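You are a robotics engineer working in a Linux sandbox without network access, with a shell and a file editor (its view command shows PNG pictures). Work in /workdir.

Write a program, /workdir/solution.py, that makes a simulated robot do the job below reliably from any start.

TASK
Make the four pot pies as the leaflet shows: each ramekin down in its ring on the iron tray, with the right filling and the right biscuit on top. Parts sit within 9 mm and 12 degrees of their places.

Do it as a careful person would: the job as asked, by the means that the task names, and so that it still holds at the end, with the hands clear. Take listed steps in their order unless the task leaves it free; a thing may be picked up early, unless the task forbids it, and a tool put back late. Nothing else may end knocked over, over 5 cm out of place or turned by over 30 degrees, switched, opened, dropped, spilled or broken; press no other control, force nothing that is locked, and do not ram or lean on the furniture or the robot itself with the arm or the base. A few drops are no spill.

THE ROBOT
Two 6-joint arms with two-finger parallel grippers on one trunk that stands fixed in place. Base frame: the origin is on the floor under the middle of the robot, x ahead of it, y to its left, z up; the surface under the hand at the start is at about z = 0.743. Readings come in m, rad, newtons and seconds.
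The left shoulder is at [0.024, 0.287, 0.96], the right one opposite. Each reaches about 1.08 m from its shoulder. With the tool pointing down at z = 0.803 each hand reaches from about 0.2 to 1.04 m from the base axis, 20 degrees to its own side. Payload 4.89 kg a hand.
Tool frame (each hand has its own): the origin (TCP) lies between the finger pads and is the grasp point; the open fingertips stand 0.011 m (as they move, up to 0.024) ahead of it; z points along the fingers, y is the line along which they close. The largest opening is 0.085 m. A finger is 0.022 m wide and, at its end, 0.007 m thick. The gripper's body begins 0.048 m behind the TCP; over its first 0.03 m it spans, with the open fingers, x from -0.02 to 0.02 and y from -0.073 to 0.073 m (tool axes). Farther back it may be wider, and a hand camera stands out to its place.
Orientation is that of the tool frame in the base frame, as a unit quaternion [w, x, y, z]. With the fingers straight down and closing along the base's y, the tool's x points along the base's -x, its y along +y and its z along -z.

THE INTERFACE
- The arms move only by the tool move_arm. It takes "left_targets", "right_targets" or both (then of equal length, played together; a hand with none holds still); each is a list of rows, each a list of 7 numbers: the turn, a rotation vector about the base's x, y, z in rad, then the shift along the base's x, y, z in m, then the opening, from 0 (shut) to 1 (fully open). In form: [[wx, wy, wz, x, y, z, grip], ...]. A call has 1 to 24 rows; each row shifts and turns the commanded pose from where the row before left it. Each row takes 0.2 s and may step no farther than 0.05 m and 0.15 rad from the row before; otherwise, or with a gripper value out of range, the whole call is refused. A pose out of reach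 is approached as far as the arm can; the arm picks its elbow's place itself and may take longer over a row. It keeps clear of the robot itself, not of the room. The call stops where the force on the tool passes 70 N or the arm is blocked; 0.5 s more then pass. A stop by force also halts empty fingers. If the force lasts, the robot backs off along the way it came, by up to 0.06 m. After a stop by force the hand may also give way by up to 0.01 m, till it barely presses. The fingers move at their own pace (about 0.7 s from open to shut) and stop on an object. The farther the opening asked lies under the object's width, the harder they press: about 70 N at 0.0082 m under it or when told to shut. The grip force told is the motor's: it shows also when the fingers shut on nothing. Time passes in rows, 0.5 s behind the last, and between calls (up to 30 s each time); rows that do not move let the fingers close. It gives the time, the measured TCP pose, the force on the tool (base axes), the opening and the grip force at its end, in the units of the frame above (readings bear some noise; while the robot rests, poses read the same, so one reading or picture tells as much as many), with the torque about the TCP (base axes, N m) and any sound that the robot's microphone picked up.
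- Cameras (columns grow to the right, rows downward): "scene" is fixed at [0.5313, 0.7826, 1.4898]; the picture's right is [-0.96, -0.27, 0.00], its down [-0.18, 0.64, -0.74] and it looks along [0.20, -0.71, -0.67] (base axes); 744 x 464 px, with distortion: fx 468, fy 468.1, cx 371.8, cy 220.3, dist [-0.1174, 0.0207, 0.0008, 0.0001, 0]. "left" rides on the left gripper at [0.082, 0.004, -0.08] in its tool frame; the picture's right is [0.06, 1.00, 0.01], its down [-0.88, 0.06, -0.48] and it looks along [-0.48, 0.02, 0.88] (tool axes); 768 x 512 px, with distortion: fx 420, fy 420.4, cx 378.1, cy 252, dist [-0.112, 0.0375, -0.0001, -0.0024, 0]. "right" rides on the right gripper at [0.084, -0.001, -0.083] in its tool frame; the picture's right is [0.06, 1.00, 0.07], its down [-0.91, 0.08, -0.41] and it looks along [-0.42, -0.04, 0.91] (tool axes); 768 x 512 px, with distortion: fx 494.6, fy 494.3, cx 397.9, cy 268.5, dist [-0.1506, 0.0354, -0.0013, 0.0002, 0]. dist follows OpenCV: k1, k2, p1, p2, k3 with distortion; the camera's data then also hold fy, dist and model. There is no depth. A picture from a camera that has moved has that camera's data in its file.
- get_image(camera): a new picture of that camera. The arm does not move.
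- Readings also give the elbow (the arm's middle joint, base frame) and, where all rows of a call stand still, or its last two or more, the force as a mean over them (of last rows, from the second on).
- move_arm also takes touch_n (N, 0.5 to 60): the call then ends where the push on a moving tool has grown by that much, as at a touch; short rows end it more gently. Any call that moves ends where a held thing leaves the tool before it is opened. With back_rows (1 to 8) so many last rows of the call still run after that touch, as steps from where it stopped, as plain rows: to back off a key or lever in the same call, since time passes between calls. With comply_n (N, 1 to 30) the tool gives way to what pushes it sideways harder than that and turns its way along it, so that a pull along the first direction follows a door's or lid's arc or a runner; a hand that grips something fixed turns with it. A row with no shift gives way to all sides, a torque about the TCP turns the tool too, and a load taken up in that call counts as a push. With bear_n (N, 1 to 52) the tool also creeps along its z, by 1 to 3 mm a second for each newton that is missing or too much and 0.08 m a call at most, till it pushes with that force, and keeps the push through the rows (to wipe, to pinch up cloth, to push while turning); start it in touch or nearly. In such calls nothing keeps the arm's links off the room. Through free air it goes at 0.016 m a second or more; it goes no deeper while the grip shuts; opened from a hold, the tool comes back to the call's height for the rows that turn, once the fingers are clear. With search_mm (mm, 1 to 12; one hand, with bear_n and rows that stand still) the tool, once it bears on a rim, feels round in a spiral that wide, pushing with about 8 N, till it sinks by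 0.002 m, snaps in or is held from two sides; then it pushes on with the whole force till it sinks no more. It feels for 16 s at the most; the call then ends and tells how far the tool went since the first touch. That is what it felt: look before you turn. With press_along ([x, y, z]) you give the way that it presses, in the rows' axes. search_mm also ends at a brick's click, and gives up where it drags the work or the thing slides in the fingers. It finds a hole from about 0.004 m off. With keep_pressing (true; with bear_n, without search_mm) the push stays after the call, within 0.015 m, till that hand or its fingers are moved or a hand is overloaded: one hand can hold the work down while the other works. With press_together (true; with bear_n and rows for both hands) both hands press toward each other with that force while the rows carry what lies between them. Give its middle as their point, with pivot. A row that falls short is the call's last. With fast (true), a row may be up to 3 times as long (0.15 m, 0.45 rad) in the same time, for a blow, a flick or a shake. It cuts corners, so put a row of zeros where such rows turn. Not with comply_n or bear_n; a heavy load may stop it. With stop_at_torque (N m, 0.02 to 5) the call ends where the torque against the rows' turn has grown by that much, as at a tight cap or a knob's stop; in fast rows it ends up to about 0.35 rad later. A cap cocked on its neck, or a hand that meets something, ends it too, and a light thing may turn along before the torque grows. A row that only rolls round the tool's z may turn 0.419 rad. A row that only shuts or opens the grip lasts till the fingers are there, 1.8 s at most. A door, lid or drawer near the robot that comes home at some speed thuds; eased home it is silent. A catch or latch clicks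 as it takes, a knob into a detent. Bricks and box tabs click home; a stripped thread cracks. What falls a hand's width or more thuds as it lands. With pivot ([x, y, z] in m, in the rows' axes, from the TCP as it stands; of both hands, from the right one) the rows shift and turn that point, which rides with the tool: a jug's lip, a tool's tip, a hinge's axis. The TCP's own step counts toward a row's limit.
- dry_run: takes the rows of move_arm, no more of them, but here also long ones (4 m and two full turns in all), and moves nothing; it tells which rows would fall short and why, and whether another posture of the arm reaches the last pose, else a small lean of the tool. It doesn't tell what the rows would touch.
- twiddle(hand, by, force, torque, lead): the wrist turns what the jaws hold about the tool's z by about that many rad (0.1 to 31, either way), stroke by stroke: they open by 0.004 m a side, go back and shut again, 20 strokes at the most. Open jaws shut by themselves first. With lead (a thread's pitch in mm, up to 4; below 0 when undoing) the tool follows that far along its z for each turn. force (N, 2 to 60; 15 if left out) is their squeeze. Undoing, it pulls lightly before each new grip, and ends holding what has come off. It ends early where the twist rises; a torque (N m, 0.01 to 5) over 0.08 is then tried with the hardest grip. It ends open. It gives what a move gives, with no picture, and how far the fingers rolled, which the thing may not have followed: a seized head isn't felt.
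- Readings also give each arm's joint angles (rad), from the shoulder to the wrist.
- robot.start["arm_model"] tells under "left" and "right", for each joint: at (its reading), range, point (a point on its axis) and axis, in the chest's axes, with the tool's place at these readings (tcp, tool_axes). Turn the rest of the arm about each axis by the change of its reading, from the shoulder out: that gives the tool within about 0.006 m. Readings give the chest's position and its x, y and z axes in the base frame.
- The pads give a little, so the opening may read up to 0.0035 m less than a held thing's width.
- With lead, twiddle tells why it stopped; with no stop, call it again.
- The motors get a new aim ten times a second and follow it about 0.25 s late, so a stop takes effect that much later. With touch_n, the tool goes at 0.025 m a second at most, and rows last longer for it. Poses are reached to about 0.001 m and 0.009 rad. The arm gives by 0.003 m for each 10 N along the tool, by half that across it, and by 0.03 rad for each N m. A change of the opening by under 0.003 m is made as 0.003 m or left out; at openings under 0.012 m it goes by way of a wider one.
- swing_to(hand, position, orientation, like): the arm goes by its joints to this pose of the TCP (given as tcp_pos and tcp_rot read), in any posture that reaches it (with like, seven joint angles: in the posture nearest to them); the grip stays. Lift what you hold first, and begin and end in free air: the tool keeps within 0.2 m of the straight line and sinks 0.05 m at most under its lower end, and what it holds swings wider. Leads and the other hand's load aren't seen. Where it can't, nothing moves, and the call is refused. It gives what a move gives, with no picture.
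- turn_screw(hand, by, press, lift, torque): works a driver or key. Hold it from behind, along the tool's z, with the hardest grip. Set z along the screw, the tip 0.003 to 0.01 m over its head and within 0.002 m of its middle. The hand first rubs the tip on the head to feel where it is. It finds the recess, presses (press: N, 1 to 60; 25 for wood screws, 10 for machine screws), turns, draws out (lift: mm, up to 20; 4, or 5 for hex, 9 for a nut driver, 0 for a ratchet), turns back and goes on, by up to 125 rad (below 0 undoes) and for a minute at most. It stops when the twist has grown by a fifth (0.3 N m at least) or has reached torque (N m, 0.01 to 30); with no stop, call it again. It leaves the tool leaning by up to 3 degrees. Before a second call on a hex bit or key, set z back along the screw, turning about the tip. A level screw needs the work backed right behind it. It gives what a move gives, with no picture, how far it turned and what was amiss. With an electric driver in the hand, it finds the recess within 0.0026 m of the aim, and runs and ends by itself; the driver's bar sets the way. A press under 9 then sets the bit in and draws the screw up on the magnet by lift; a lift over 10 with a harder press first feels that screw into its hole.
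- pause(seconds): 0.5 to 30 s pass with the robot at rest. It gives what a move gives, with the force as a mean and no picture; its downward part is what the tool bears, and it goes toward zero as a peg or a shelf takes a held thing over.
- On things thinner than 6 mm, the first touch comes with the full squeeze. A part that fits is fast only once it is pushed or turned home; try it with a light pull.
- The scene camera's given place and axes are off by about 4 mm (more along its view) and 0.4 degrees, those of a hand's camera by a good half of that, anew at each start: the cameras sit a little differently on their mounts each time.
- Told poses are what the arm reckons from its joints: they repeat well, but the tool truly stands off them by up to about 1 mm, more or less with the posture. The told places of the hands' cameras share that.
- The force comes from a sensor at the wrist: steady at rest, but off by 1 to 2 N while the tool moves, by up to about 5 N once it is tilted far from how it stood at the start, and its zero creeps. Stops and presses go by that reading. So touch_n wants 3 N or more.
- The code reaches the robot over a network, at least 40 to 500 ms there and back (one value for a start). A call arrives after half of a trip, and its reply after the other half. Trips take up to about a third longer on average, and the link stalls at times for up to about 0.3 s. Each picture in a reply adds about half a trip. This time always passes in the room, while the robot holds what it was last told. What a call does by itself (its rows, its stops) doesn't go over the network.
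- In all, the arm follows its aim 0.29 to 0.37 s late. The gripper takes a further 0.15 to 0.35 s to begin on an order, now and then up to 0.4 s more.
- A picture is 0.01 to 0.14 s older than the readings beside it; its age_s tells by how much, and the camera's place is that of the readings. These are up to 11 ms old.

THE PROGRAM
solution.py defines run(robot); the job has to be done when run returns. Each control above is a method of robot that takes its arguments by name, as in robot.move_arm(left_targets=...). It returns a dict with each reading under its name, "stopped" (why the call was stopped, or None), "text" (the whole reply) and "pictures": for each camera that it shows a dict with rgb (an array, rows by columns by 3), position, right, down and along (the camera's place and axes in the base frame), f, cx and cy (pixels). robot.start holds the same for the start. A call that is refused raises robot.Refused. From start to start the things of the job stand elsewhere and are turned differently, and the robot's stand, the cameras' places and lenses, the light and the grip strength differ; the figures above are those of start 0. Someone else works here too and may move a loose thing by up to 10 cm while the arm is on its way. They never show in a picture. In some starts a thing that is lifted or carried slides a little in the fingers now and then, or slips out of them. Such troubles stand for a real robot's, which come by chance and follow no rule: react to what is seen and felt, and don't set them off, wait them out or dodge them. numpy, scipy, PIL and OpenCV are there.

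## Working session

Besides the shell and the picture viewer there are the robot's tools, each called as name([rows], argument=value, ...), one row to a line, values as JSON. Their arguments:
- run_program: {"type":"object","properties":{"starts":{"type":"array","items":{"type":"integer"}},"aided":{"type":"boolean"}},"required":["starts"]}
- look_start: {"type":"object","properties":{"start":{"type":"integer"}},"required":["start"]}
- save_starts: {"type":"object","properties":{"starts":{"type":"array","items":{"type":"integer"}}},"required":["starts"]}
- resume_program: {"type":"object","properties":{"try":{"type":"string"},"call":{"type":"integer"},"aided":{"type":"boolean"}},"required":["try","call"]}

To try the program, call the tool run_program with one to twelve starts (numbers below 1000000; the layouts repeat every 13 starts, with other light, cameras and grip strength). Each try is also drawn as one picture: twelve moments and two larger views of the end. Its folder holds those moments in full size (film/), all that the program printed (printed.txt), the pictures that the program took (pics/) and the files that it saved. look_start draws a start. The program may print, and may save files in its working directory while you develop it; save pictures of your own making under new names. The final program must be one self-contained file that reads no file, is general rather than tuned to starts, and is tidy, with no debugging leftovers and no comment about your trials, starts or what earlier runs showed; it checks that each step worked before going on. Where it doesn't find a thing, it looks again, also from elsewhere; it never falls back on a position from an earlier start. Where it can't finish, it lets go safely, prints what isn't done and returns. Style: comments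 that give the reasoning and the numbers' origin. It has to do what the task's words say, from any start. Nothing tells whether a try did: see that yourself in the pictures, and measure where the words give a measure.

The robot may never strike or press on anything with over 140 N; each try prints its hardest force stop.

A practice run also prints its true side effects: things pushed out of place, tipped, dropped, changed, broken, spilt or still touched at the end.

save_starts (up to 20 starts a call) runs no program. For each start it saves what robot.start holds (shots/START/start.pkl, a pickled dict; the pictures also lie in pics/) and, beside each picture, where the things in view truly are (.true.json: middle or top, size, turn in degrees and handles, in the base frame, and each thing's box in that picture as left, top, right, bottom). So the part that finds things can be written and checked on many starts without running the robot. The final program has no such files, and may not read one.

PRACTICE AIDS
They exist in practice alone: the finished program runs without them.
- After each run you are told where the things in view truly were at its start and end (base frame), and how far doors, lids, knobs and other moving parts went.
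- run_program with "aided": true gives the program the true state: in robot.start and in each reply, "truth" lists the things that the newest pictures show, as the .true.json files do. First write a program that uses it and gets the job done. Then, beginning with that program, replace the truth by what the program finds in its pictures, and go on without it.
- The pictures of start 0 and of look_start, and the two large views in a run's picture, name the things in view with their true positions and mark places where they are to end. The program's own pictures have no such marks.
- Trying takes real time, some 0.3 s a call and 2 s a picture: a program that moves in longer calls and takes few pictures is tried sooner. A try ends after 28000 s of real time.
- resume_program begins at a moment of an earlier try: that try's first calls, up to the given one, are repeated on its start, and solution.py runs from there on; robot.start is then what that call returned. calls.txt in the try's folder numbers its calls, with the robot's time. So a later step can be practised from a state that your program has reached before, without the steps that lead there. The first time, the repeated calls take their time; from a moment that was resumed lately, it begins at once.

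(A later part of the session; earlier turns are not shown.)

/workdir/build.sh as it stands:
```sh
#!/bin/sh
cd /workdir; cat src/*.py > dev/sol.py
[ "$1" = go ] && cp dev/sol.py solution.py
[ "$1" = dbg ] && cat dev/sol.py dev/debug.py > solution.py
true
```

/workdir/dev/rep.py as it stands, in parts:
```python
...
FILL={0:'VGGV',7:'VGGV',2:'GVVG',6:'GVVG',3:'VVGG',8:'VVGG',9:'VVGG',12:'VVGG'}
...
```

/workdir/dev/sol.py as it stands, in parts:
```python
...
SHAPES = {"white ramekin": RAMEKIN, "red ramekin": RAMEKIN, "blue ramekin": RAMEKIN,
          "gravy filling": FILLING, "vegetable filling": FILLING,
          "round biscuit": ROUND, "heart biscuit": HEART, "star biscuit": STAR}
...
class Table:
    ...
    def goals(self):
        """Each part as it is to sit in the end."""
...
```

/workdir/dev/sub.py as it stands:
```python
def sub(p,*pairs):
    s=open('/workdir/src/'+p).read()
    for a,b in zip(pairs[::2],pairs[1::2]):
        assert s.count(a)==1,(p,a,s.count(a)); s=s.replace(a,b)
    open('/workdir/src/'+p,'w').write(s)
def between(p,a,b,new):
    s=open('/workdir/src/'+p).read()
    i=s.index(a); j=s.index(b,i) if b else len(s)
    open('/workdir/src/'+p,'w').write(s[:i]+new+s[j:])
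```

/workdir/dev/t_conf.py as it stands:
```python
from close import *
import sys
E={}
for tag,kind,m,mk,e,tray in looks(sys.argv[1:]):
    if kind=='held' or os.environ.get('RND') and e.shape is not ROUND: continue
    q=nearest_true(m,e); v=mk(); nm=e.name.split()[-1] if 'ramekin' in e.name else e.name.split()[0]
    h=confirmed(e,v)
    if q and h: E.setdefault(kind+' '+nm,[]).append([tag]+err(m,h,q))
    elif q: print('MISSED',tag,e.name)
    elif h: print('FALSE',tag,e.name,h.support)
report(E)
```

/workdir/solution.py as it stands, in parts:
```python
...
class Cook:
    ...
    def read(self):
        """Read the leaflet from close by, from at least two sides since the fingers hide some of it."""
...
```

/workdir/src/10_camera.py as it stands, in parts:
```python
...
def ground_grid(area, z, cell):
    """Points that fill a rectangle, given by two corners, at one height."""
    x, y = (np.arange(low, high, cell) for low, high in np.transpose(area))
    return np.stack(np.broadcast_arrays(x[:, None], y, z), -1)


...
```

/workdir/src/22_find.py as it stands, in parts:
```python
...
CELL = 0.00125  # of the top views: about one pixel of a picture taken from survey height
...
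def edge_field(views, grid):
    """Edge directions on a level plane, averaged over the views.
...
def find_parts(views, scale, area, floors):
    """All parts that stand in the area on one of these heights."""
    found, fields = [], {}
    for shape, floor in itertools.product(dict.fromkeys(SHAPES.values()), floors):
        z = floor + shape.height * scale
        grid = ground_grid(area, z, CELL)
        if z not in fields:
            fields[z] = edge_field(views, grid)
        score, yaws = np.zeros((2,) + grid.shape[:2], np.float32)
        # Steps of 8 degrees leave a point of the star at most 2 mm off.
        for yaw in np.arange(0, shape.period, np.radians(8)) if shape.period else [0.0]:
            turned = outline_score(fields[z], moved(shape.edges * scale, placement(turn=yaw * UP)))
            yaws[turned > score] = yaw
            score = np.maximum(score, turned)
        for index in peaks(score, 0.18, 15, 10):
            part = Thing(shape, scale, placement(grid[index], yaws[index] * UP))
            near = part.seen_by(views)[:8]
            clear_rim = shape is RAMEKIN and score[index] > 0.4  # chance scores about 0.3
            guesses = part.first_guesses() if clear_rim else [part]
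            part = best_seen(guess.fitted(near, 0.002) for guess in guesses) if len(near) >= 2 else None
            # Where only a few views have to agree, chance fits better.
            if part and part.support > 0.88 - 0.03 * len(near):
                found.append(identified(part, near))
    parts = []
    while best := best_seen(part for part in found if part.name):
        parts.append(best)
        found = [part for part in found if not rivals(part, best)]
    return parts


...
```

```bash
cd /workdir/dev; python - <<'E'
from sub import *
between('22_find.py','    found, fields = [], {}','        score, yaws =','''    found, z = [], None
    for floor, shape in itertools.product(floors, dict.fromkeys(SHAPES.values())):
        if z != floor + shape.height * scale:  # the biscuits share one height
            z = floor + shape.height * scale
            grid = ground_grid(area, z, CELL)
            field = edge_field(views, grid)
''')
sub('22_find.py','fields[z], moved','field, moved')
E
cd ..; ./build.sh; cd dev; python t_cost.py 035_start70 | tail -2; (timeout 550 python t_survey.py 034 029 021 > /tmp/a.txt 2>&1 &  timeout 550 python t_conf.py 034 029 > /tmp/b.txt 2>&1; timeout 200 python t_around.py fresh 033 034_start9071 034_start47 >> /tmp/b.txt 2>&1; wait); cat /tmp/a.txt /tmp/b.txt | cut -c1-400
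```

```text
find_parts 14.0s rss 220 253 peak 323
[0.77 0.07 0.73] -175.54619261395877 0.8841544607190412 1.0 12 283 end 218
blue [0.84 0.85 0.85]; gravy [0.87 0.89 0.89]; heart [0.93 0.93 0.95]; red [0.82 0.85 0.86]; round [0.86 0.87 0.87]; star [0.96 0.98 0.98]; tray [0.87 0.87 0.87]; vegetable [0.93 0.95 0.96]; white [0.81 0.87 0.87]
false []
MISSED 4/9071:34 white ramekin
pick gravy       n 24 [ 0.7  0.1 -0.5  1.1] sd [1.  0.4 0.7 0.8] max [2.9 0.9 2.7 2.8] 4/9071:76 sup [0.94 0.95 0.99] 029/47:49
pick heart       n 12 [-0.2  0.  -0.5  0.4] sd [0.8 0.4 0.8 0.4] max [1.7 0.9 1.6 1.1] 029/52:66 sup [0.97 0.97 1.  ] 029/47:61
pick ramekin     n 49 [ 0.4 -0.  -1.1  0.4] sd [0.4 0.5 0.5 0.5] max [1.3 1.1 2.8 2.5] 034/52:34 sup [0.81 0.94 0.98] 4/9071:39
pick round       n 25 [ 1.   0.1 -1.1  0.9] sd [0.9 0.4 0.7 0.4] max [2.8 0.7 2.4 1.7] 029/50:55 sup [0.84 0.92 0.96] 029/50:58
pick star        n 12 [ 0.6 -0.2 -1.7  0.6] sd [0.7 0.5 0.9 0.3] max [1.8 1.1 3.  1.2] 034/47:125 sup [0.93 0.94 0.97] 029/61:73
pick vegetable   n 24 [ 0.6  0.1 -1.3  0.9] sd [0.6 0.5 0.6 0.7] max [1.8 1.  2.7 2.8] 029/50:52 sup [0.96 0.96 0.99] 029/47:46
placed gravy     n 24 [ 0.6  0.1 -0.5  2.6] sd [1.3 0.6 0.9 1.2] max [3.8 1.7 2.  4.7] 034/57:109 sup [0.83 0.86 0.91] 034/47:87
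placed heart     n 12 [-0.8  0.   0.3  0.4] sd [0.8 0.5 0.9 0.4] max [1.6 1.  1.7 1.4] 034/57:155 sup [0.97 0.97 1.  ] 029/47:63
placed ramekin   n 48 [ 0.3 -0.1 -0.9  0.4] sd [0.6 0.7 0.5 0.3] max [1.6 1.7 2.8 1.6] 029/60:49 sup [0.82 0.95 0.99] 4/9071:33
placed round     n 24 [ 0.5  0.1 -0.3  1.4] sd [1.  0.4 0.8 1.4] max [2.1 1.  1.8 7.3] 4/9071:90 sup [0.85 0.91 0.95] 029/60:70
placed star      n 12 [-0.2 -0.  -0.4  0.8] sd [0.7 0.5 1.1 0.9] max [1.6 1.5 3.2 3.2] 4/9071:127 sup [0.9  0.92 0.96] 029/60:76
placed vegetable n 24 [ 0.7  0.1 -0.6  1.9] sd [0.6 0.5 0.8 0.7] max [1.8 1.2 2.  3.4] 034/57:118 sup [0.84 0.92 0.96] 029/60:55
033 9071 37 1 4 | 033 9071 42 2 1 | 
034 47 41 1 0 | 034 47 131 8 4 EXTRA blue ramekin [876. -20. 778.] 0.98 EXTRA blue ramekin [775. -47. 778.] 0.98 | 
034 9071 38 3 0 | 034 9071 131 8 4 EXTRA blue ramekin [902.  69. 780.] 1.00 EXTRA blue ramekin [857. 176. 781.] 0.99 | 
```

```bash
cd /workdir; ls runs/035_start69/film; python -c "
import cv2
im=cv2.imread('runs/035_start69/film.png'); print(im.shape)"
```

```text
00_0s.png
01_25s.png
02_50s.png
03_83s.png
04_108s.png
05_166s.png
06_210s.png
07_265s.png
08_335s.png
09_440s.png
10_542s.png
11_660s.png
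(1000, 1280, 3)
```

View /workdir/runs/035_start69/film.png

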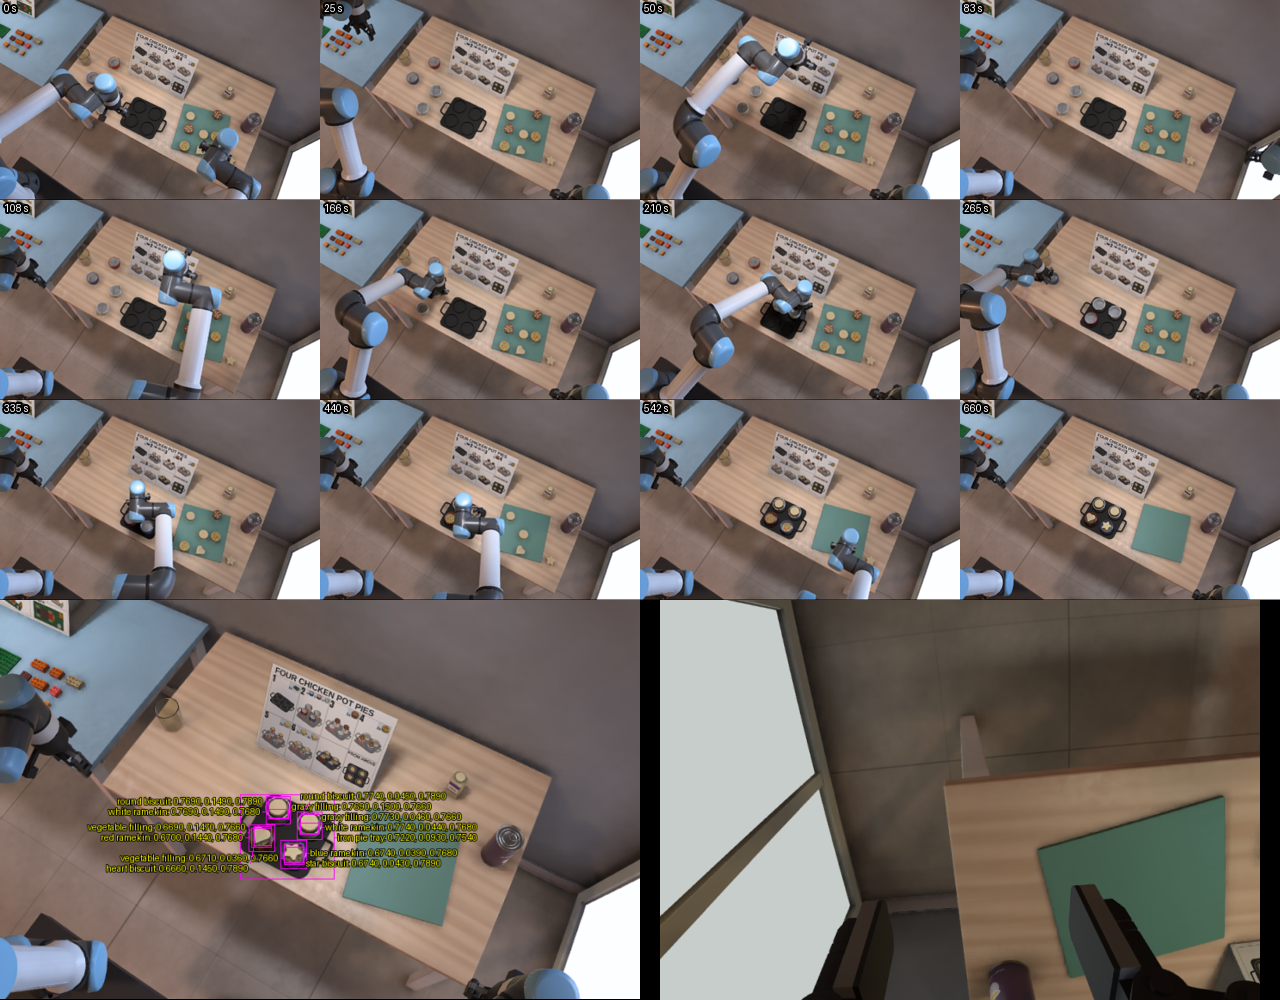

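```bash
cd /workdir; ./build.sh go; awk 'length>120' solution.py; grep -n -i -E "start [0-9]|trial|debug|truth|todo|open\(|pickle" solution.py; python - <<'E'
import ast,re
s=open('/workdir/solution.py').read(); t=ast.parse(s)
names=[n.name for n in ast.walk(t) if isinstance(n,(ast.FunctionDef,ast.ClassDef))]+[x.id for n in t.body if isinstance(n,ast.Assign) for g in n.targets for x in ast.walk(g) if isinstance(x,ast.Name)]
print('unused',[n for n in set(names) if len(re.findall(r'\b'+n+r'\b',s))<2])
E
sed -n '/^def find_parts/,/^def align_views/p' solution.py; cd dev; python replay.py 034_start52 2>&1 | tail -2 | cut -c1-200
```

```text
257:    def misses(trial):
260:                               in zip(views, model(trial * doubt), matches)])
unused []
def find_parts(views, scale, area, floors):
    """All parts that stand in the area on one of these heights."""
    found, z = [], None
    for floor, shape in itertools.product(floors, dict.fromkeys(SHAPES.values())):
        if z != floor + shape.height * scale:  # the biscuits share one height
            z = floor + shape.height * scale
            grid = ground_grid(area, z, CELL)
            field = edge_field(views, grid)
        score, yaws = np.zeros((2,) + grid.shape[:2], np.float32)
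        # Steps of 8 degrees leave a point of the star at most 2 mm off.
        for yaw in np.arange(0, shape.period, np.radians(8)) if shape.period else [0.0]:
            turned = outline_score(field, moved(shape.edges * scale, placement(turn=yaw * UP)))
            yaws[turned > score] = yaw
            score = np.maximum(score, turned)
        for index in peaks(score, 0.18, 15, 10):
            part = Thing(shape, scale, placement(grid[index], yaws[index] * UP))
            near = part.seen_by(views)[:8]
            clear_rim = shape is RAMEKIN and score[index] > 0.4  # chance scores about 0.3
            guesses = part.first_guesses() if clear_rim else [part]
            part = best_seen(guess.fitted(near, 0.002) for guess in guesses) if len(near) >= 2 else None
            # Where only a few views have to agree, chance fits better.
            if part and part.support > 0.88 - 0.03 * len(near):
                found.append(identified(part, near))
    parts = []
    while best := best_seen(part for part in found if part.name):
        parts.append(best)
        found = [part for part in found if not rivals(part, best)]
    return parts


def align_views(views, tray):
replay left the record at picture 43 (9.000)
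```

run_program(starts=[75,76,77,78,79,80,81,82,83,84,85,86])

```text
start 75: the program ran to its end; ended at 809 s after 400 calls; force stops 0; side effects: none; picture: runs/036_start75/film.png
truly, at the start (base frame, m): iron pie tray middle [0.827, 0.103, 0.743], turned -68.0 degrees; white ramekin middle [0.709, 0.393, 0.753], turned -127.0 degrees; white ramekin middle [0.873, 0.385, 0.753], turned -164.0 degrees; red ramekin middle [0.643, 0.54, 0.753], turned -44.0 degrees; blue ramekin middle [0.784, 0.53, 0.753], turned 3.0 degrees; gravy filling middle [0.866, -0.112, 0.753], turned 132.0 degrees; gravy filling middle [0.981, -0.237, 0.753], turned -101.0 degrees; vegetable filling middle [0.761, -0.13, 0.753], turned 7.0 degrees; vegetable filling middle [0.836, -0.34, 0.753], turned -175.0 degrees; round biscuit middle [0.852, -0.207, 0.748], turned 4.0 degrees; round biscuit middle [0.953, -0.148, 0.748], turned -95.0 degrees; heart biscuit middle [0.704, -0.253, 0.74], turned 44.0 degrees; star biscuit middle [0.811, -0.425, 0.74], turned -130.0 degrees; pastry board middle [0.868, -0.229, 0.734], turned -90.0 degrees
truly, at the end (base frame, m): iron pie tray middle [0.827, 0.103, 0.743], turned -68.0 degrees; white ramekin middle [0.901, 0.07, 0.758], turned -118.0 degrees; white ramekin middle [0.858, 0.177, 0.758], turned -158.0 degrees; red ramekin middle [0.755, 0.137, 0.758], turned -38.0 degrees; blue ramekin middle [0.798, 0.029, 0.758], turned 8.0 degrees; gravy filling middle [0.86, 0.174, 0.756], turned 133.0 degrees; gravy filling middle [0.902, 0.071, 0.756], turned -64.0 degrees; vegetable filling middle [0.755, 0.136, 0.756], turned 13.0 degrees; vegetable filling middle [0.797, 0.029, 0.756], turned -169.0 degrees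; round biscuit middle [0.899, 0.07, 0.781], turned 10.0 degrees; round biscuit middle [0.858, 0.176, 0.781], turned -88.0 degrees; heart biscuit middle [0.751, 0.135, 0.781], turned -67.0 degrees; star biscuit middle [0.801, 0.027, 0.781], turned -140.0 degrees
Looking again, because the left arm stopped on its way: stopped in row 7 (left hand): the held thing left the tool; the commanded pose is now the measured one.
The four pies are made.

start 76: the program ran to its end; ended at 657 s after 341 calls; force stops 0; side effects: none; picture: runs/036_start76/film.png
truly, at the start (base frame, m): iron pie tray middle [0.812, 0.107, 0.744], turned 3.0 degrees; white ramekin middle [0.664, 0.328, 0.753], turned 86.0 degrees; white ramekin middle [0.909, 0.38, 0.753], turned -163.0 degrees; red ramekin middle [0.784, 0.412, 0.753], turned 24.0 degrees; blue ramekin middle [0.705, 0.513, 0.753], turned 0.0 degrees; gravy filling middle [0.805, -0.064, 0.754], turned -141.0 degrees; gravy filling middle [1.02, -0.311, 0.746], turned -163.0 degrees; vegetable filling middle [0.719, -0.107, 0.754], turned -32.0 degrees; vegetable filling middle [0.818, -0.278, 0.754], turned 65.0 degrees; round biscuit middle [0.815, -0.18, 0.749], turned -101.0 degrees; round biscuit middle [0.965, -0.098, 0.742], turned 122.0 degrees; heart biscuit middle [0.729, -0.192, 0.749], turned -79.0 degrees; star biscuit middle [0.796, -0.412, 0.742], turned -151.0 degrees; pastry board middle [0.815, -0.18, 0.736], turned -82.0 degrees
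truly, at the end (base frame, m): iron pie tray middle [0.812, 0.107, 0.744], turned 3.0 degrees; white ramekin middle [0.762, 0.054, 0.758], turned 90.0 degrees; white ramekin middle [0.867, 0.059, 0.758], turned -159.0 degrees; red ramekin middle [0.862, 0.16, 0.758], turned 27.0 degrees; blue ramekin middle [0.756, 0.153, 0.758], turned 3.0 degrees; gravy filling middle [0.867, 0.059, 0.756], turned -141.0 degrees; gravy filling middle [0.763, 0.055, 0.756], turned -130.0 degrees; vegetable filling middle [0.861, 0.16, 0.756], turned -33.0 degrees; vegetable filling middle [0.756, 0.154, 0.756], turned 68.0 degrees; round biscuit middle [0.763, 0.053, 0.779], turned -99.0 degrees; round biscuit middle [0.866, 0.057, 0.779], turned 126.0 degrees; heart biscuit middle [0.862, 0.164, 0.779], turned -177.0 degrees; star biscuit middle [0.757, 0.153, 0.779], turned -178.0 degrees
The four pies are made.

start 77: the program ran to its end; ended at 778 s after 367 calls; force stops 0; side effects: none; picture: runs/036_start77/film.png
truly, at the start (base frame, m): iron pie tray middle [0.842, -0.13, 0.75], turned 179.0 degrees; white ramekin middle [0.687, 0.374, 0.761], turned 50.0 degrees; white ramekin middle [0.973, 0.193, 0.761], turned -63.0 degrees; red ramekin middle [0.872, -0.445, 0.769], turned 48.0 degrees; blue ramekin middle [0.677, 0.113, 0.761], turned -9.0 degrees; vegetable filling middle [0.684, -0.51, 0.761], turned -91.0 degrees; vegetable filling middle [0.676, -0.421, 0.761], turned 128.0 degrees; gravy filling middle [0.821, 0.231, 0.753], turned 56.0 degrees; gravy filling middle [0.78, -0.503, 0.761], turned 148.0 degrees; round biscuit middle [0.757, -0.415, 0.756], turned 17.0 degrees; round biscuit middle [0.678, -0.347, 0.756],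 turned -75.0 degrees; heart biscuit middle [0.88, -0.294, 0.756], turned 25.0 degrees; star biscuit middle [0.749, -0.297, 0.756], turned 25.0 degrees; hot sauce bottle middle [0.757, -0.644, 0.834], turned -102.0 degrees; pastry board middle [0.768, -0.409, 0.742], turned -88.0 degrees
truly, at the end (base frame, m): iron pie tray middle [0.842, -0.13, 0.75], turned 179.0 degrees; white ramekin middle [0.902, -0.076, 0.766], turned 51.0 degrees; white ramekin middle [0.785, -0.074, 0.766], turned -64.0 degrees; red ramekin middle [0.784, -0.185, 0.766], turned 48.0 degrees; blue ramekin middle [0.901, -0.187, 0.766], turned -12.0 degrees; vegetable filling middle [0.786, -0.073, 0.764], turned 125.0 degrees; gravy filling middle [0.902, -0.187, 0.764], turned 54.0 degrees; gravy filling middle [0.785, -0.185, 0.764], turned 148.0 degrees; round biscuit middle [0.901, -0.075, 0.789], turned 45.0 degrees; round biscuit middle [0.784, -0.074, 0.789], turned -76.0 degrees; heart biscuit middle [0.785, -0.189, 0.789], turned -2.0 degrees; star biscuit middle [0.9, -0.184, 0.789], turned -1.0 degrees; hot sauce bottle middle [0.757, -0.644, 0.834], turned -102.0 degrees
The four pies are made.

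start 78: the program ran to its end; ended at 681 s after 365 calls; force stops 0; side effects: none; picture: runs/036_start78/film.png
truly, at the start (base frame, m): iron pie tray middle [0.848, 0.003, 0.754], turned -68.0 degrees; white ramekin middle [0.724, 0.264, 0.764], turned -20.0 degrees; white ramekin middle [0.843, 0.44, 0.764], turned -124.0 degrees; red ramekin middle [0.644, 0.417, 0.764], turned -72.0 degrees; blue ramekin middle [0.928, 0.28, 0.764], turned -74.0 degrees; vegetable filling middle [0.759, -0.216, 0.765], turned 69.0 degrees; gravy filling middle [0.85, -0.381, 0.765], turned 179.0 degrees; gravy filling middle [0.956, -0.309, 0.765], turned -94.0 degrees; vegetable filling middle [0.848, -0.212, 0.765], turned -95.0 degrees; round biscuit middle [0.865, -0.284, 0.76], turned -43.0 degrees; round biscuit middle [0.741, -0.297, 0.76], turned 149.0 degrees; heart biscuit middle [0.932, -0.237, 0.76], turned -29.0 degrees; star biscuit middle [0.849, -0.501, 0.752], turned 67.0 degrees; pastry board middle [0.846, -0.304, 0.747], turned -98.0 degrees
truly, at the end (base frame, m): iron pie tray middle [0.848, 0.003, 0.754], turned -68.0 degrees; white ramekin middle [0.875, 0.07, 0.768], turned -27.0 degrees; white ramekin middle [0.914, -0.026, 0.768], turned -135.0 degrees; red ramekin middle [0.782, 0.032, 0.768], turned -66.0 degrees; blue ramekin middle [0.823, -0.065, 0.768], turned -67.0 degrees; vegetable filling middle [0.821, -0.067, 0.766], turned 78.0 degrees; gravy filling middle [0.78, 0.031, 0.766], turned -174.0 degrees; gravy filling middle [0.914, -0.028, 0.766], turned -70.0 degrees; vegetable filling middle [0.876, 0.069, 0.766], turned -42.0 degrees; round biscuit middle [0.875, 0.068, 0.789], turned -35.0 degrees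; round biscuit middle [0.913, -0.028, 0.789], turned 141.0 degrees; heart biscuit middle [0.779, 0.029, 0.789], turned -67.0 degrees; star biscuit middle [0.82, -0.065, 0.789], turned 76.0 degrees
The four pies are made.

start 79: the program ran to its end; ended at 706 s after 366 calls; force stops 0; side effects: none; picture: runs/036_start79/film.png
truly, at the start (base frame, m): iron pie tray middle [0.753, 0.082, 0.75], turned -177.0 degrees; white ramekin middle [0.619, 0.273, 0.759], turned -110.0 degrees; white ramekin middle [0.726, 0.409, 0.759], turned 36.0 degrees; red ramekin middle [0.828, 0.453, 0.759], turned -174.0 degrees; blue ramekin middle [0.923, 0.351, 0.759], turned 164.0 degrees; gravy filling middle [0.678, -0.153, 0.76], turned 3.0 degrees; gravy filling middle [0.827, -0.279, 0.76], turned -139.0 degrees; vegetable filling middle [0.905, -0.223, 0.76], turned -51.0 degrees; vegetable filling middle [0.748, -0.096, 0.76], turned -48.0 degrees; round biscuit middle [0.799, -0.202, 0.756], turned -85.0 degrees; round biscuit middle [0.839, -0.109, 0.756], turned 2.0 degrees; heart biscuit middle [0.712, -0.251, 0.756], turned 103.0 degrees; star biscuit middle [0.793, -0.468, 0.747], turned -109.0 degrees; coarse salt jar middle [0.634, -0.372, 0.793], turned 99.0 degrees; pastry board middle [0.8, -0.218, 0.742], turned -68.0 degrees
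truly, at the end (base frame, m): iron pie tray middle [0.753, 0.082, 0.75], turned -177.0 degrees; white ramekin middle [0.81, 0.032, 0.764], turned -108.0 degrees; white ramekin middle [0.7, 0.028, 0.764], turned 36.0 degrees; red ramekin middle [0.805, 0.139, 0.764], turned -170.0 degrees; blue ramekin middle [0.696, 0.132, 0.764], turned 169.0 degrees; gravy filling middle [0.811, 0.031, 0.762], turned 5.0 degrees; gravy filling middle [0.701, 0.028, 0.762], turned -135.0 degrees; vegetable filling middle [0.695, 0.132, 0.762], turned -49.0 degrees; vegetable filling middle [0.805, 0.134, 0.762], turned -46.0 degrees; round biscuit middle [0.7, 0.027, 0.786], turned -83.0 degrees; round biscuit middle [0.81, 0.031, 0.786], turned 5.0 degrees; heart biscuit middle [0.806, 0.143, 0.786], turned -176.0 degrees; star biscuit middle [0.699, 0.131, 0.786], turned -104.0 degrees; coarse salt jar middle [0.634, -0.372, 0.793], turned 99.0 degrees
The four pies are made.

start 80: the program ran to its end; ended at 752 s after 376 calls; force stops 0; side effects: none; picture: runs/036_start80/film.png
truly, at the start (base frame, m): iron pie tray middle [0.83, -0.036, 0.744], turned -176.0 degrees; white ramekin middle [0.696, 0.276, 0.753], turned -127.0 degrees; white ramekin middle [0.764, 0.169, 0.753], turned 39.0 degrees; red ramekin middle [1.054, 0.161, 0.753], turned -121.0 degrees; blue ramekin middle [0.971, 0.29, 0.753], turned 35.0 degrees; gravy filling middle [0.771, -0.427, 0.754], turned -85.0 degrees; vegetable filling middle [0.758, -0.506, 0.754], turned -179.0 degrees; vegetable filling middle [0.882, -0.375, 0.754], turned 33.0 degrees; gravy filling middle [0.668, -0.333, 0.754], turned -161.0 degrees; round biscuit middle [0.749, -0.34, 0.749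], turned 18.0 degrees; round biscuit middle [0.681, -0.426, 0.749], turned -166.0 degrees; heart biscuit middle [0.852, -0.295, 0.749], turned -163.0 degrees; star biscuit middle [0.636, -0.557, 0.748], turned -122.0 degrees; pastry board middle [0.764, -0.411, 0.736], turned -81.0 degrees
truly, at the end (base frame, m): iron pie tray middle [0.83, -0.036, 0.744], turned -176.0 degrees; white ramekin middle [0.779, -0.091, 0.758], turned -122.0 degrees; white ramekin middle [0.887, -0.084, 0.758], turned 42.0 degrees; red ramekin middle [0.879, 0.019, 0.758], turned -118.0 degrees; blue ramekin middle [0.772, 0.011, 0.758], turned 41.0 degrees; gravy filling middle [0.77, 0.013, 0.756], turned -81.0 degrees; vegetable filling middle [0.879, 0.021, 0.756], turned 169.0 degrees; vegetable filling middle [0.778, -0.091, 0.756], turned 38.0 degrees; round biscuit middle [0.885, -0.084, 0.78], turned 24.0 degrees; round biscuit middle [0.778, -0.09, 0.78], turned -161.0 degrees; heart biscuit middle [0.881, 0.023, 0.78], turned -175.0 degrees; star biscuit middle [0.775, 0.009, 0.78], turned -103.0 degrees
Looking again, because the white ramekin isn't where it was.
The four pies are made.

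start 81: the program ran to its end; ended at 855 s after 368 calls; force stops 0; side effects: none; picture: runs/036_start81/film.png
truly, at the start (base frame, m): iron pie tray middle [0.828, 0.102, 0.748], turned -82.0 degrees; white ramekin middle [0.673, 0.303, 0.757], turned -3.0 degrees; white ramekin middle [0.874, 0.334, 0.757], turned 15.0 degrees; red ramekin middle [0.883, 0.468, 0.757], turned 177.0 degrees; blue ramekin middle [0.656, 0.438, 0.757], turned 142.0 degrees; vegetable filling middle [0.73, -0.132, 0.757], turned -19.0 degrees; vegetable filling middle [0.808, -0.243, 0.757], turned 172.0 degrees; gravy filling middle [1.019, -0.2, 0.75], turned 50.0 degrees; gravy filling middle [0.93, -0.147, 0.757], turned -142.0 degrees; round biscuit middle [0.836, -0.131, 0.753], turned -143.0 degrees; round biscuit middle [0.83, -0.319, 0.753], turned 33.0 degrees; heart biscuit middle [0.734, -0.199, 0.753], turned 4.0 degrees; star biscuit middle [0.852, -0.427, 0.746], turned -85.0 degrees; square onion jar middle [0.656, -0.047, 0.789], turned -110.0 degrees; pastry board middle [0.813, -0.232, 0.74], turned -101.0 degrees
truly, at the end (base frame, m): iron pie tray middle [0.828, 0.101, 0.748], turned -82.0 degrees; white ramekin middle [0.884, 0.057, 0.762], turned -10.0 degrees; white ramekin middle [0.87, 0.16, 0.762], turned 5.0 degrees; red ramekin middle [0.772, 0.146, 0.762], turned 171.0 degrees; blue ramekin middle [0.787, 0.042, 0.762], turned 133.0 degrees; vegetable filling middle [0.87, 0.159, 0.76], turned -71.0 degrees; vegetable filling middle [0.885, 0.058, 0.76], turned 119.0 degrees; gravy filling middle [0.786, 0.042, 0.76], turned 28.0 degrees; gravy filling middle [0.77, 0.145, 0.76], turned -136.0 degrees; round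 biscuit middle [0.87, 0.16, 0.782], turned -150.0 degrees; round biscuit middle [0.884, 0.056, 0.782], turned 41.0 degrees; heart biscuit middle [0.768, 0.145, 0.782], turned -82.0 degrees; star biscuit middle [0.789, 0.042, 0.782], turned -83.0 degrees
The four pies are made.

start 82: the program ran to its end; ended at 559 s after 295 calls; force stops 0; side effects: none; picture: runs/036_start82/film.png
truly, at the start (base frame, m): iron pie tray middle [0.722, 0.093, 0.754], turned 93.0 degrees; white ramekin middle [0.641, 0.327, 0.763], turned -66.0 degrees; white ramekin middle [0.777, 0.322, 0.763], turned -160.0 degrees; red ramekin middle [0.942, 0.446, 0.763], turned -101.0 degrees; blue ramekin middle [0.779, 0.501, 0.763], turned 30.0 degrees; gravy filling middle [0.786, -0.174, 0.764], turned 14.0 degrees; gravy filling middle [0.946, -0.281, 0.764], turned 101.0 degrees; vegetable filling middle [0.82, -0.329, 0.764], turned -66.0 degrees; vegetable filling middle [0.683, -0.2, 0.764], turned -84.0 degrees; round biscuit middle [0.8, -0.263, 0.759], turned 60.0 degrees; round biscuit middle [0.863, -0.147, 0.759], turned 29.0 degrees; heart biscuit middle [0.702, -0.286, 0.759], turned -116.0 degrees; star biscuit middle [0.741, -0.458, 0.752], turned -7.0 degrees; pastry board middle [0.814, -0.248, 0.746], turned -77.0 degrees
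truly, at the end (base frame, m): iron pie tray middle [0.722, 0.093, 0.754], turned 93.0 degrees; white ramekin middle [0.775, 0.044, 0.768], turned -65.0 degrees; white ramekin middle [0.769, 0.147, 0.768], turned -158.0 degrees; red ramekin middle [0.669, 0.143, 0.768], turned -98.0 degrees; blue ramekin middle [0.674, 0.038, 0.768], turned 31.0 degrees; gravy filling middle [0.769, 0.147, 0.766], turned 18.0 degrees; gravy filling middle [0.776, 0.047, 0.766], turned 104.0 degrees; vegetable filling middle [0.676, 0.036, 0.766], turned -64.0 degrees; vegetable filling middle [0.667, 0.144, 0.766], turned -97.0 degrees; round biscuit middle [0.774, 0.044, 0.789], turned 62.0 degrees; round biscuit middle [0.77, 0.147, 0.789], turned 32.0 degrees; heart biscuit middle [0.665, 0.144, 0.789], turned -88.0 degrees; star biscuit middle [0.676, 0.041, 0.789], turned -14.0 degrees
The four pies are made.

start 83: the program ran to its end; ended at 636 s after 334 calls; force stops 0; side effects: none; picture: runs/036_start83/film.png
truly, at the start (base frame, m): iron pie tray middle [0.768, 0.071, 0.744], turned -176.0 degrees; white ramekin middle [0.65, 0.286, 0.753], turned -41.0 degrees; white ramekin middle [0.761, 0.444, 0.753], turned -82.0 degrees; red ramekin middle [0.854, 0.291, 0.753], turned 94.0 degrees; blue ramekin middle [0.899, 0.505, 0.753], turned -90.0 degrees; gravy filling middle [0.751, -0.302, 0.754], turned -10.0 degrees; gravy filling middle [0.881, -0.315, 0.754], turned -68.0 degrees; vegetable filling middle [0.695, -0.215, 0.754], turned -155.0 degrees; vegetable filling middle [0.969, -0.282, 0.754], turned -76.0 degrees; round biscuit middle [0.791, -0.157, 0.75], turned -63.0 degrees; round biscuit middle [0.882, -0.158, 0.75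], turned -44.0 degrees; heart biscuit middle [0.825, -0.222, 0.75], turned 28.0 degrees; star biscuit middle [0.672, -0.288, 0.742], turned -93.0 degrees; pastry board middle [0.836, -0.247, 0.737], turned -67.0 degrees; soup can middle [1.067, -0.429, 0.807], turned 154.0 degrees
truly, at the end (base frame, m): iron pie tray middle [0.768, 0.071, 0.744], turned -176.0 degrees; white ramekin middle [0.822, 0.028, 0.758], turned -34.0 degrees; white ramekin middle [0.72, 0.019, 0.758], turned -77.0 degrees; red ramekin middle [0.814, 0.123, 0.758], turned 99.0 degrees; blue ramekin middle [0.713, 0.115, 0.758], turned -131.0 degrees; gravy filling middle [0.824, 0.026, 0.756], turned -5.0 degrees; gravy filling middle [0.722, 0.024, 0.756], turned -64.0 degrees; vegetable filling middle [0.813, 0.124, 0.756], turned -151.0 degrees; vegetable filling middle [0.713, 0.115, 0.756], turned -56.0 degrees; round biscuit middle [0.823, 0.027, 0.778], turned -59.0 degrees; round biscuit middle [0.721, 0.019, 0.778], turned -39.0 degrees; heart biscuit middle [0.815, 0.127, 0.778], turned -175.0 degrees; star biscuit middle [0.716, 0.113, 0.778], turned -105.0 degrees; dish soap middle [0.754, 0.64, 0.846], turned -31.0 degrees
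Looking again, because the white ramekin isn't where it was.
The four pies are made.

start 84: the program ran to its end; ended at 766 s after 409 calls; force stops 0; side effects: none; picture: runs/036_start84/film.png
truly, at the start (base frame, m): iron pie tray middle [0.73, 0.147, 0.76], turned -151.0 degrees; white ramekin middle [0.78, 0.555, 0.77], turned -71.0 degrees; white ramekin middle [0.666, 0.408, 0.77], turned -71.0 degrees; red ramekin middle [0.625, 0.522, 0.77], turned -2.0 degrees; blue ramekin middle [0.89, 0.417, 0.77], turned -42.0 degrees; gravy filling middle [0.877, -0.161, 0.771], turned -102.0 degrees; vegetable filling middle [0.791, -0.305, 0.771], turned -88.0 degrees; vegetable filling middle [0.78, -0.091, 0.771], turned 103.0 degrees; gravy filling middle [0.662, -0.129, 0.771], turned -15.0 degrees; round biscuit middle [0.789, -0.177, 0.766], turned 44.0 degrees; round biscuit middle [0.869, -0.073, 0.766], turned -159.0 degrees; heart biscuit middle [0.668, -0.208, 0.766], turned 149.0 degrees; star biscuit middle [0.713, -0.408, 0.758], turned 32.0 degrees; pastry board middle [0.795, -0.199, 0.752], turned -76.0 degrees
truly, at the end (base frame, m): iron pie tray middle [0.73, 0.147, 0.76], turned -151.0 degrees; white ramekin middle [0.707, 0.074, 0.775], turned -73.0 degrees; white ramekin middle [0.805, 0.128, 0.775], turned -73.0 degrees; red ramekin middle [0.752, 0.221, 0.775], turned -3.0 degrees; blue ramekin middle [0.657, 0.166, 0.775], turned -42.0 degrees; gravy filling middle [0.658, 0.167, 0.773], turned -103.0 degrees; vegetable filling middle [0.754, 0.22, 0.773], turned -90.0 degrees; vegetable filling middle [0.705, 0.074, 0.773], turned 103.0 degrees; gravy filling middle [0.805, 0.128, 0.773], turned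 -17.0 degrees; round biscuit middle [0.707, 0.074, 0.797], turned 43.0 degrees; round biscuit middle [0.805, 0.127, 0.797], turned -160.0 degrees; heart biscuit middle [0.751, 0.224, 0.797], turned -151.0 degrees; star biscuit middle [0.658, 0.169, 0.797], turned -6.0 degrees
Looking again, because the red ramekin isn't where it was.
The four pies are made.

start 85: the program ran to its end; ended at 699 s after 364 calls; force stops 0; side effects: none; picture: runs/036_start85/film.png
truly, at the start (base frame, m): iron pie tray middle [0.843, 0.068, 0.752], turned -83.0 degrees; white ramekin middle [0.724, 0.298, 0.763], turned 79.0 degrees; white ramekin middle [0.801, 0.458, 0.763], turned 168.0 degrees; red ramekin middle [0.678, 0.451, 0.763], turned 27.0 degrees; blue ramekin middle [0.868, 0.331, 0.763], turned 55.0 degrees; vegetable filling middle [0.864, -0.158, 0.762], turned 126.0 degrees; gravy filling middle [0.772, -0.17, 0.762], turned 145.0 degrees; gravy filling middle [0.809, -0.347, 0.762], turned -32.0 degrees; vegetable filling middle [0.714, -0.334, 0.762], turned -29.0 degrees; round biscuit middle [0.939, -0.306, 0.757], turned 77.0 degrees; round biscuit middle [0.73, -0.231, 0.757], turned -48.0 degrees; heart biscuit middle [0.945, -0.17, 0.757], turned -109.0 degrees; star biscuit middle [0.838, -0.265, 0.757], turned -140.0 degrees
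truly, at the end (base frame, m): iron pie tray middle [0.843, 0.068, 0.752], turned -83.0 degrees; white ramekin middle [0.892, 0.133, 0.768], turned 69.0 degrees; white ramekin middle [0.905, 0.017, 0.768], turned 175.0 degrees; red ramekin middle [0.782, 0.12, 0.768], turned 34.0 degrees; blue ramekin middle [0.796, 0.004, 0.768], turned 62.0 degrees; vegetable filling middle [0.892, 0.133, 0.766], turned 131.0 degrees; gravy filling middle [0.904, 0.017, 0.766], turned -163.0 degrees; gravy filling middle [0.784, 0.123, 0.766], turned -27.0 degrees; vegetable filling middle [0.796, 0.004, 0.766], turned -23.0 degrees; round biscuit middle [0.904, 0.017, 0.791], turned 84.0 degrees; round biscuit middle [0.893, 0.134, 0.791], turned -42.0 degrees; heart biscuit middle [0.778, 0.12, 0.791], turned -84.0 degrees; star biscuit middle [0.797, 0.002, 0.791], turned -154.0 degrees
The four pies are made.

start 86: the program ran to its end; ended at 694 s after 319 calls; force stops 0; side effects: none; picture: runs/036_start86/film.png
truly, at the start (base frame, m): iron pie tray middle [0.813, 0.013, 0.744], turned -165.0 degrees; white ramekin middle [0.681, 0.255, 0.753], turned -80.0 degrees; white ramekin middle [0.828, 0.362, 0.753], turned 142.0 degrees; red ramekin middle [0.671, 0.388, 0.753], turned 26.0 degrees; blue ramekin middle [0.833, 0.216, 0.753], turned -34.0 degrees; vegetable filling middle [0.681, -0.209, 0.754], turned -86.0 degrees; vegetable filling middle [0.796, -0.173, 0.754], turned -145.0 degrees; gravy filling middle [0.809, -0.298, 0.754], turned 14.0 degrees; gravy filling middle [0.93, -0.283, 0.754], turned -78.0 degrees; round biscuit middle [0.774, -0.364, 0.75], turned -30.0 degrees; round biscuit middle [0.874, -0.172, 0.75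], turned 66.0 degrees; heart biscuit middle [0.712, -0.294, 0.75], turned 149.0 degrees; star biscuit middle [0.822, -0.474, 0.742], turned 169.0 degrees; pastry board middle [0.813, -0.277, 0.737], turned -85.0 degrees
truly, at the end (base frame, m): iron pie tray middle [0.813, 0.013, 0.744], turned -165.0 degrees; white ramekin middle [0.876, -0.021, 0.758], turned -80.0 degrees; white ramekin middle [0.776, -0.048, 0.758], turned 144.0 degrees; red ramekin middle [0.85, 0.074, 0.758], turned 27.0 degrees; blue ramekin middle [0.75, 0.047, 0.758], turned -33.0 degrees; vegetable filling middle [0.778, -0.048, 0.756], turned -86.0 degrees; vegetable filling middle [0.875, -0.02, 0.756], turned -129.0 degrees; gravy filling middle [0.751, 0.048, 0.756], turned 15.0 degrees; gravy filling middle [0.851, 0.075, 0.756], turned -77.0 degrees; round biscuit middle [0.779, -0.049, 0.778], turned -29.0 degrees; round biscuit middle [0.878, -0.022, 0.778], turned 67.0 degrees; heart biscuit middle [0.85, 0.079, 0.778], turned -165.0 degrees; star biscuit middle [0.752, 0.045, 0.778], turned -164.0 degrees
Looking again, because the white ramekin isn't where it was.
The four pies are made.
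```

```bash
cd /workdir/dev; cat > chk036.py <<'E'
from rep import *
SC={0:1.0,1:1.045,2:1.028,3:.988,4:.997,5:.96,6:1.056,7:1.11,8:.985,9:.977,10:1.099,11:1.005,12:1.107}
N=dict(W='white ramekin',R='red ramekin',B='blue ramekin',G='gravy filling',V='vegetable filling',O='round biscuit',H='heart biscuit',S='star biscuit')
D='''75 827,103,743,-68 758,756,781 W901,70 W858,177 R755,137 B798,29 G860,174 G902,71 V755,136 V797,29 O899,70 O858,176 H751,135,-67 S801,27,-140
76 812,107,744,3 758,756,779 W762,54 W867,59 R862,160 B756,153 G867,59 G763,55 V861,160 V756,154 O763,53 O866,57 H862,164,-177 S757,153,-178
77 842,-130,750,179 766,764,789 W902,-76 W785,-74 R784,-185 B901,-187 V786,-73 G902,-187 G785,-185 O901,-75 O784,-74 H785,-189,-2 S900,-184,-1
78 848,3,754,-68 768,766,789 W875,70 W914,-26 R782,32 B823,-65 V821,-67 G780,31 G914,-28 V876,69 O875,68 O913,-28 H779,29,-67 S820,-65,76
79 753,82,750,-177 764,762,786 W810,32 W700,28 R805,139 B696,132 G811,31 G701,28 V695,132 V805,134 O700,27 O810,31 H806,143,-176 S699,131,-104
80 830,-36,744,-176 758,756,780 W779,-91 W887,-84 R879,19 B772,11 G770,13 V879,21 V778,-91 O885,-84 O778,-90 H881,23,-175 S775,9,-103
81 828,101,748,-82 762,760,782 W884,57 W870,160 R772,146 B787,42 V870,159 V885,58 G786,42 G770,145 O870,160 O884,56 H768,145,-82 S789,42,-83
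82 722,93,754,93 768,766,789 W775,44 W769,147 R669,143 B674,38 G769,147 G776,47 V676,36 V667,144 O774,44 O770,147 H665,144,-88 S676,41,-14
83 768,71,744,-176 758,756,778 W822,28 W720,19 R814,123 B713,115 G824,26 G722,24 V813,124 V713,115 O823,27 O721,19 H815,127,-175 S716,113,-105
84 730,147,760,-151 775,773,797 W707,74 W805,128 R752,221 B657,166 G658,167 V754,220 V705,74 G805,128 O707,74 O805,127 H751,224,-151 S658,169,-6
85 843,68,752,-83 768,766,791 W892,133 W905,17 R782,120 B796,4 V892,133 G904,17 G784,123 V796,4 O904,17 O893,134 H778,120,-84 S797,2,-154
86 813,13,744,-165 758,756,778 W876,-21 W776,-48 R850,74 B750,47 V778,-48 V875,-20 G751,48 G851,75 O779,-49 O878,-22 H850,79,-165 S752,45,-164'''
for l in D.split('\n'):
    s,t,z,*P=l.split(); s=int(s); t=eval(t); z=eval(z); sc=SC[s%13]; ty=t[3]+180*round((-90-t[3])/180); a=np.radians(ty)
    R=np.array([[np.cos(a),-np.sin(a)],[np.sin(a),np.cos(a)]]); goals=[]
    for i,(x,y) in enumerate([(-1,1),(1,1),(-1,-1),(1,-1)]):
        for k,h in (('WWRB'[i],14.2),(FILL.get(s%13,'GGVV')[i],12.2),('OOHS'[i],35)):
            goals.append((k,np.r_[R@[x*52.3,y*49.6+dict(H=-3.6,S=2.7).get(k,0)],h]*sc+t[:3]))
    e=[];an=[0]
    for p in P:
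        v=eval(p[1:]); q=np.r_[v[:2],z[0 if p[0] in 'WRB' else 1 if p[0] in 'GV' else 2]]
        d,i=min((np.linalg.norm(g-q),i) for i,(k,g) in enumerate(goals) if k==p[0]); goals.pop(i); e.append((round(d,1),p[0]))
        if len(v)>2: per=dict(H=360,S=72)[p[0]]; an.append(abs((v[2]-ty+per/2)%per-per/2))
    print(s,'worst %.1f mm (%s)'%max(e),max(an),'deg','unlisted:',[k for k,_ in goals])
E
python chk036.py; python - <<'E'
import glob,os,cv2,numpy as np
def pics(s): return [f for f in sorted(glob.glob('/workdir/runs/036_start%d/pics/*.png'%s),key=lambda f:int(os.path.basename(f).split('_')[0])) if not os.path.basename(f).startswith('000')]
def tile(f,t): im=cv2.resize(cv2.imread(f),(300,200),interpolation=cv2.INTER_AREA); return cv2.putText(im,t,(4,16),0,.5,(0,255,255),1)
print({s:len(pics(s)) for s in range(75,87)})
T=[tile(pics(s)[-2],'%d end'%s) for s in range(75,87)]+[tile(pics(s)[k],'%d pic %d'%(s,k)) for s in (77,80) for k in (-17,-20)]
cv2.imwrite('/workdir/view/a.png',np.vstack([np.hstack(T[i:i+4]) for i in range(0,16,4)]))
T=[tile(f,str(n+31)) for n,f in enumerate(pics(75)[30:50])]
cv2.imwrite('/workdir/view/b.png',np.vstack([np.hstack(T[i:i+5]) for i in range(0,20,5)]))
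E
```

```text
75 worst 4.8 mm (G) 1.0 deg unlisted: []
76 worst 3.2 mm (O) 1.0 deg unlisted: []
77 worst 3.3 mm (G) 1.0 deg unlisted: ['V']
78 worst 4.5 mm (S) 1.0 deg unlisted: []
79 worst 4.3 mm (S) 1.0 deg unlisted: []
80 worst 3.4 mm (G) 1.0 deg unlisted: ['G']
81 worst 2.3 mm (G) 1.0 deg unlisted: []
82 worst 4.0 mm (G) 1.0 deg unlisted: []
83 worst 4.1 mm (G) 1.0 deg unlisted: []
84 worst 5.5 mm (S) 1.0 deg unlisted: []
85 worst 4.9 mm (G) 1.0 deg unlisted: []
86 worst 3.5 mm (O) 1.0 deg unlisted: []
{75: 79, 76: 70, 77: 70, 78: 70, 79: 70, 80: 75, 81: 70, 82: 70, 83: 75, 84: 75, 85: 70, 86: 75}
```

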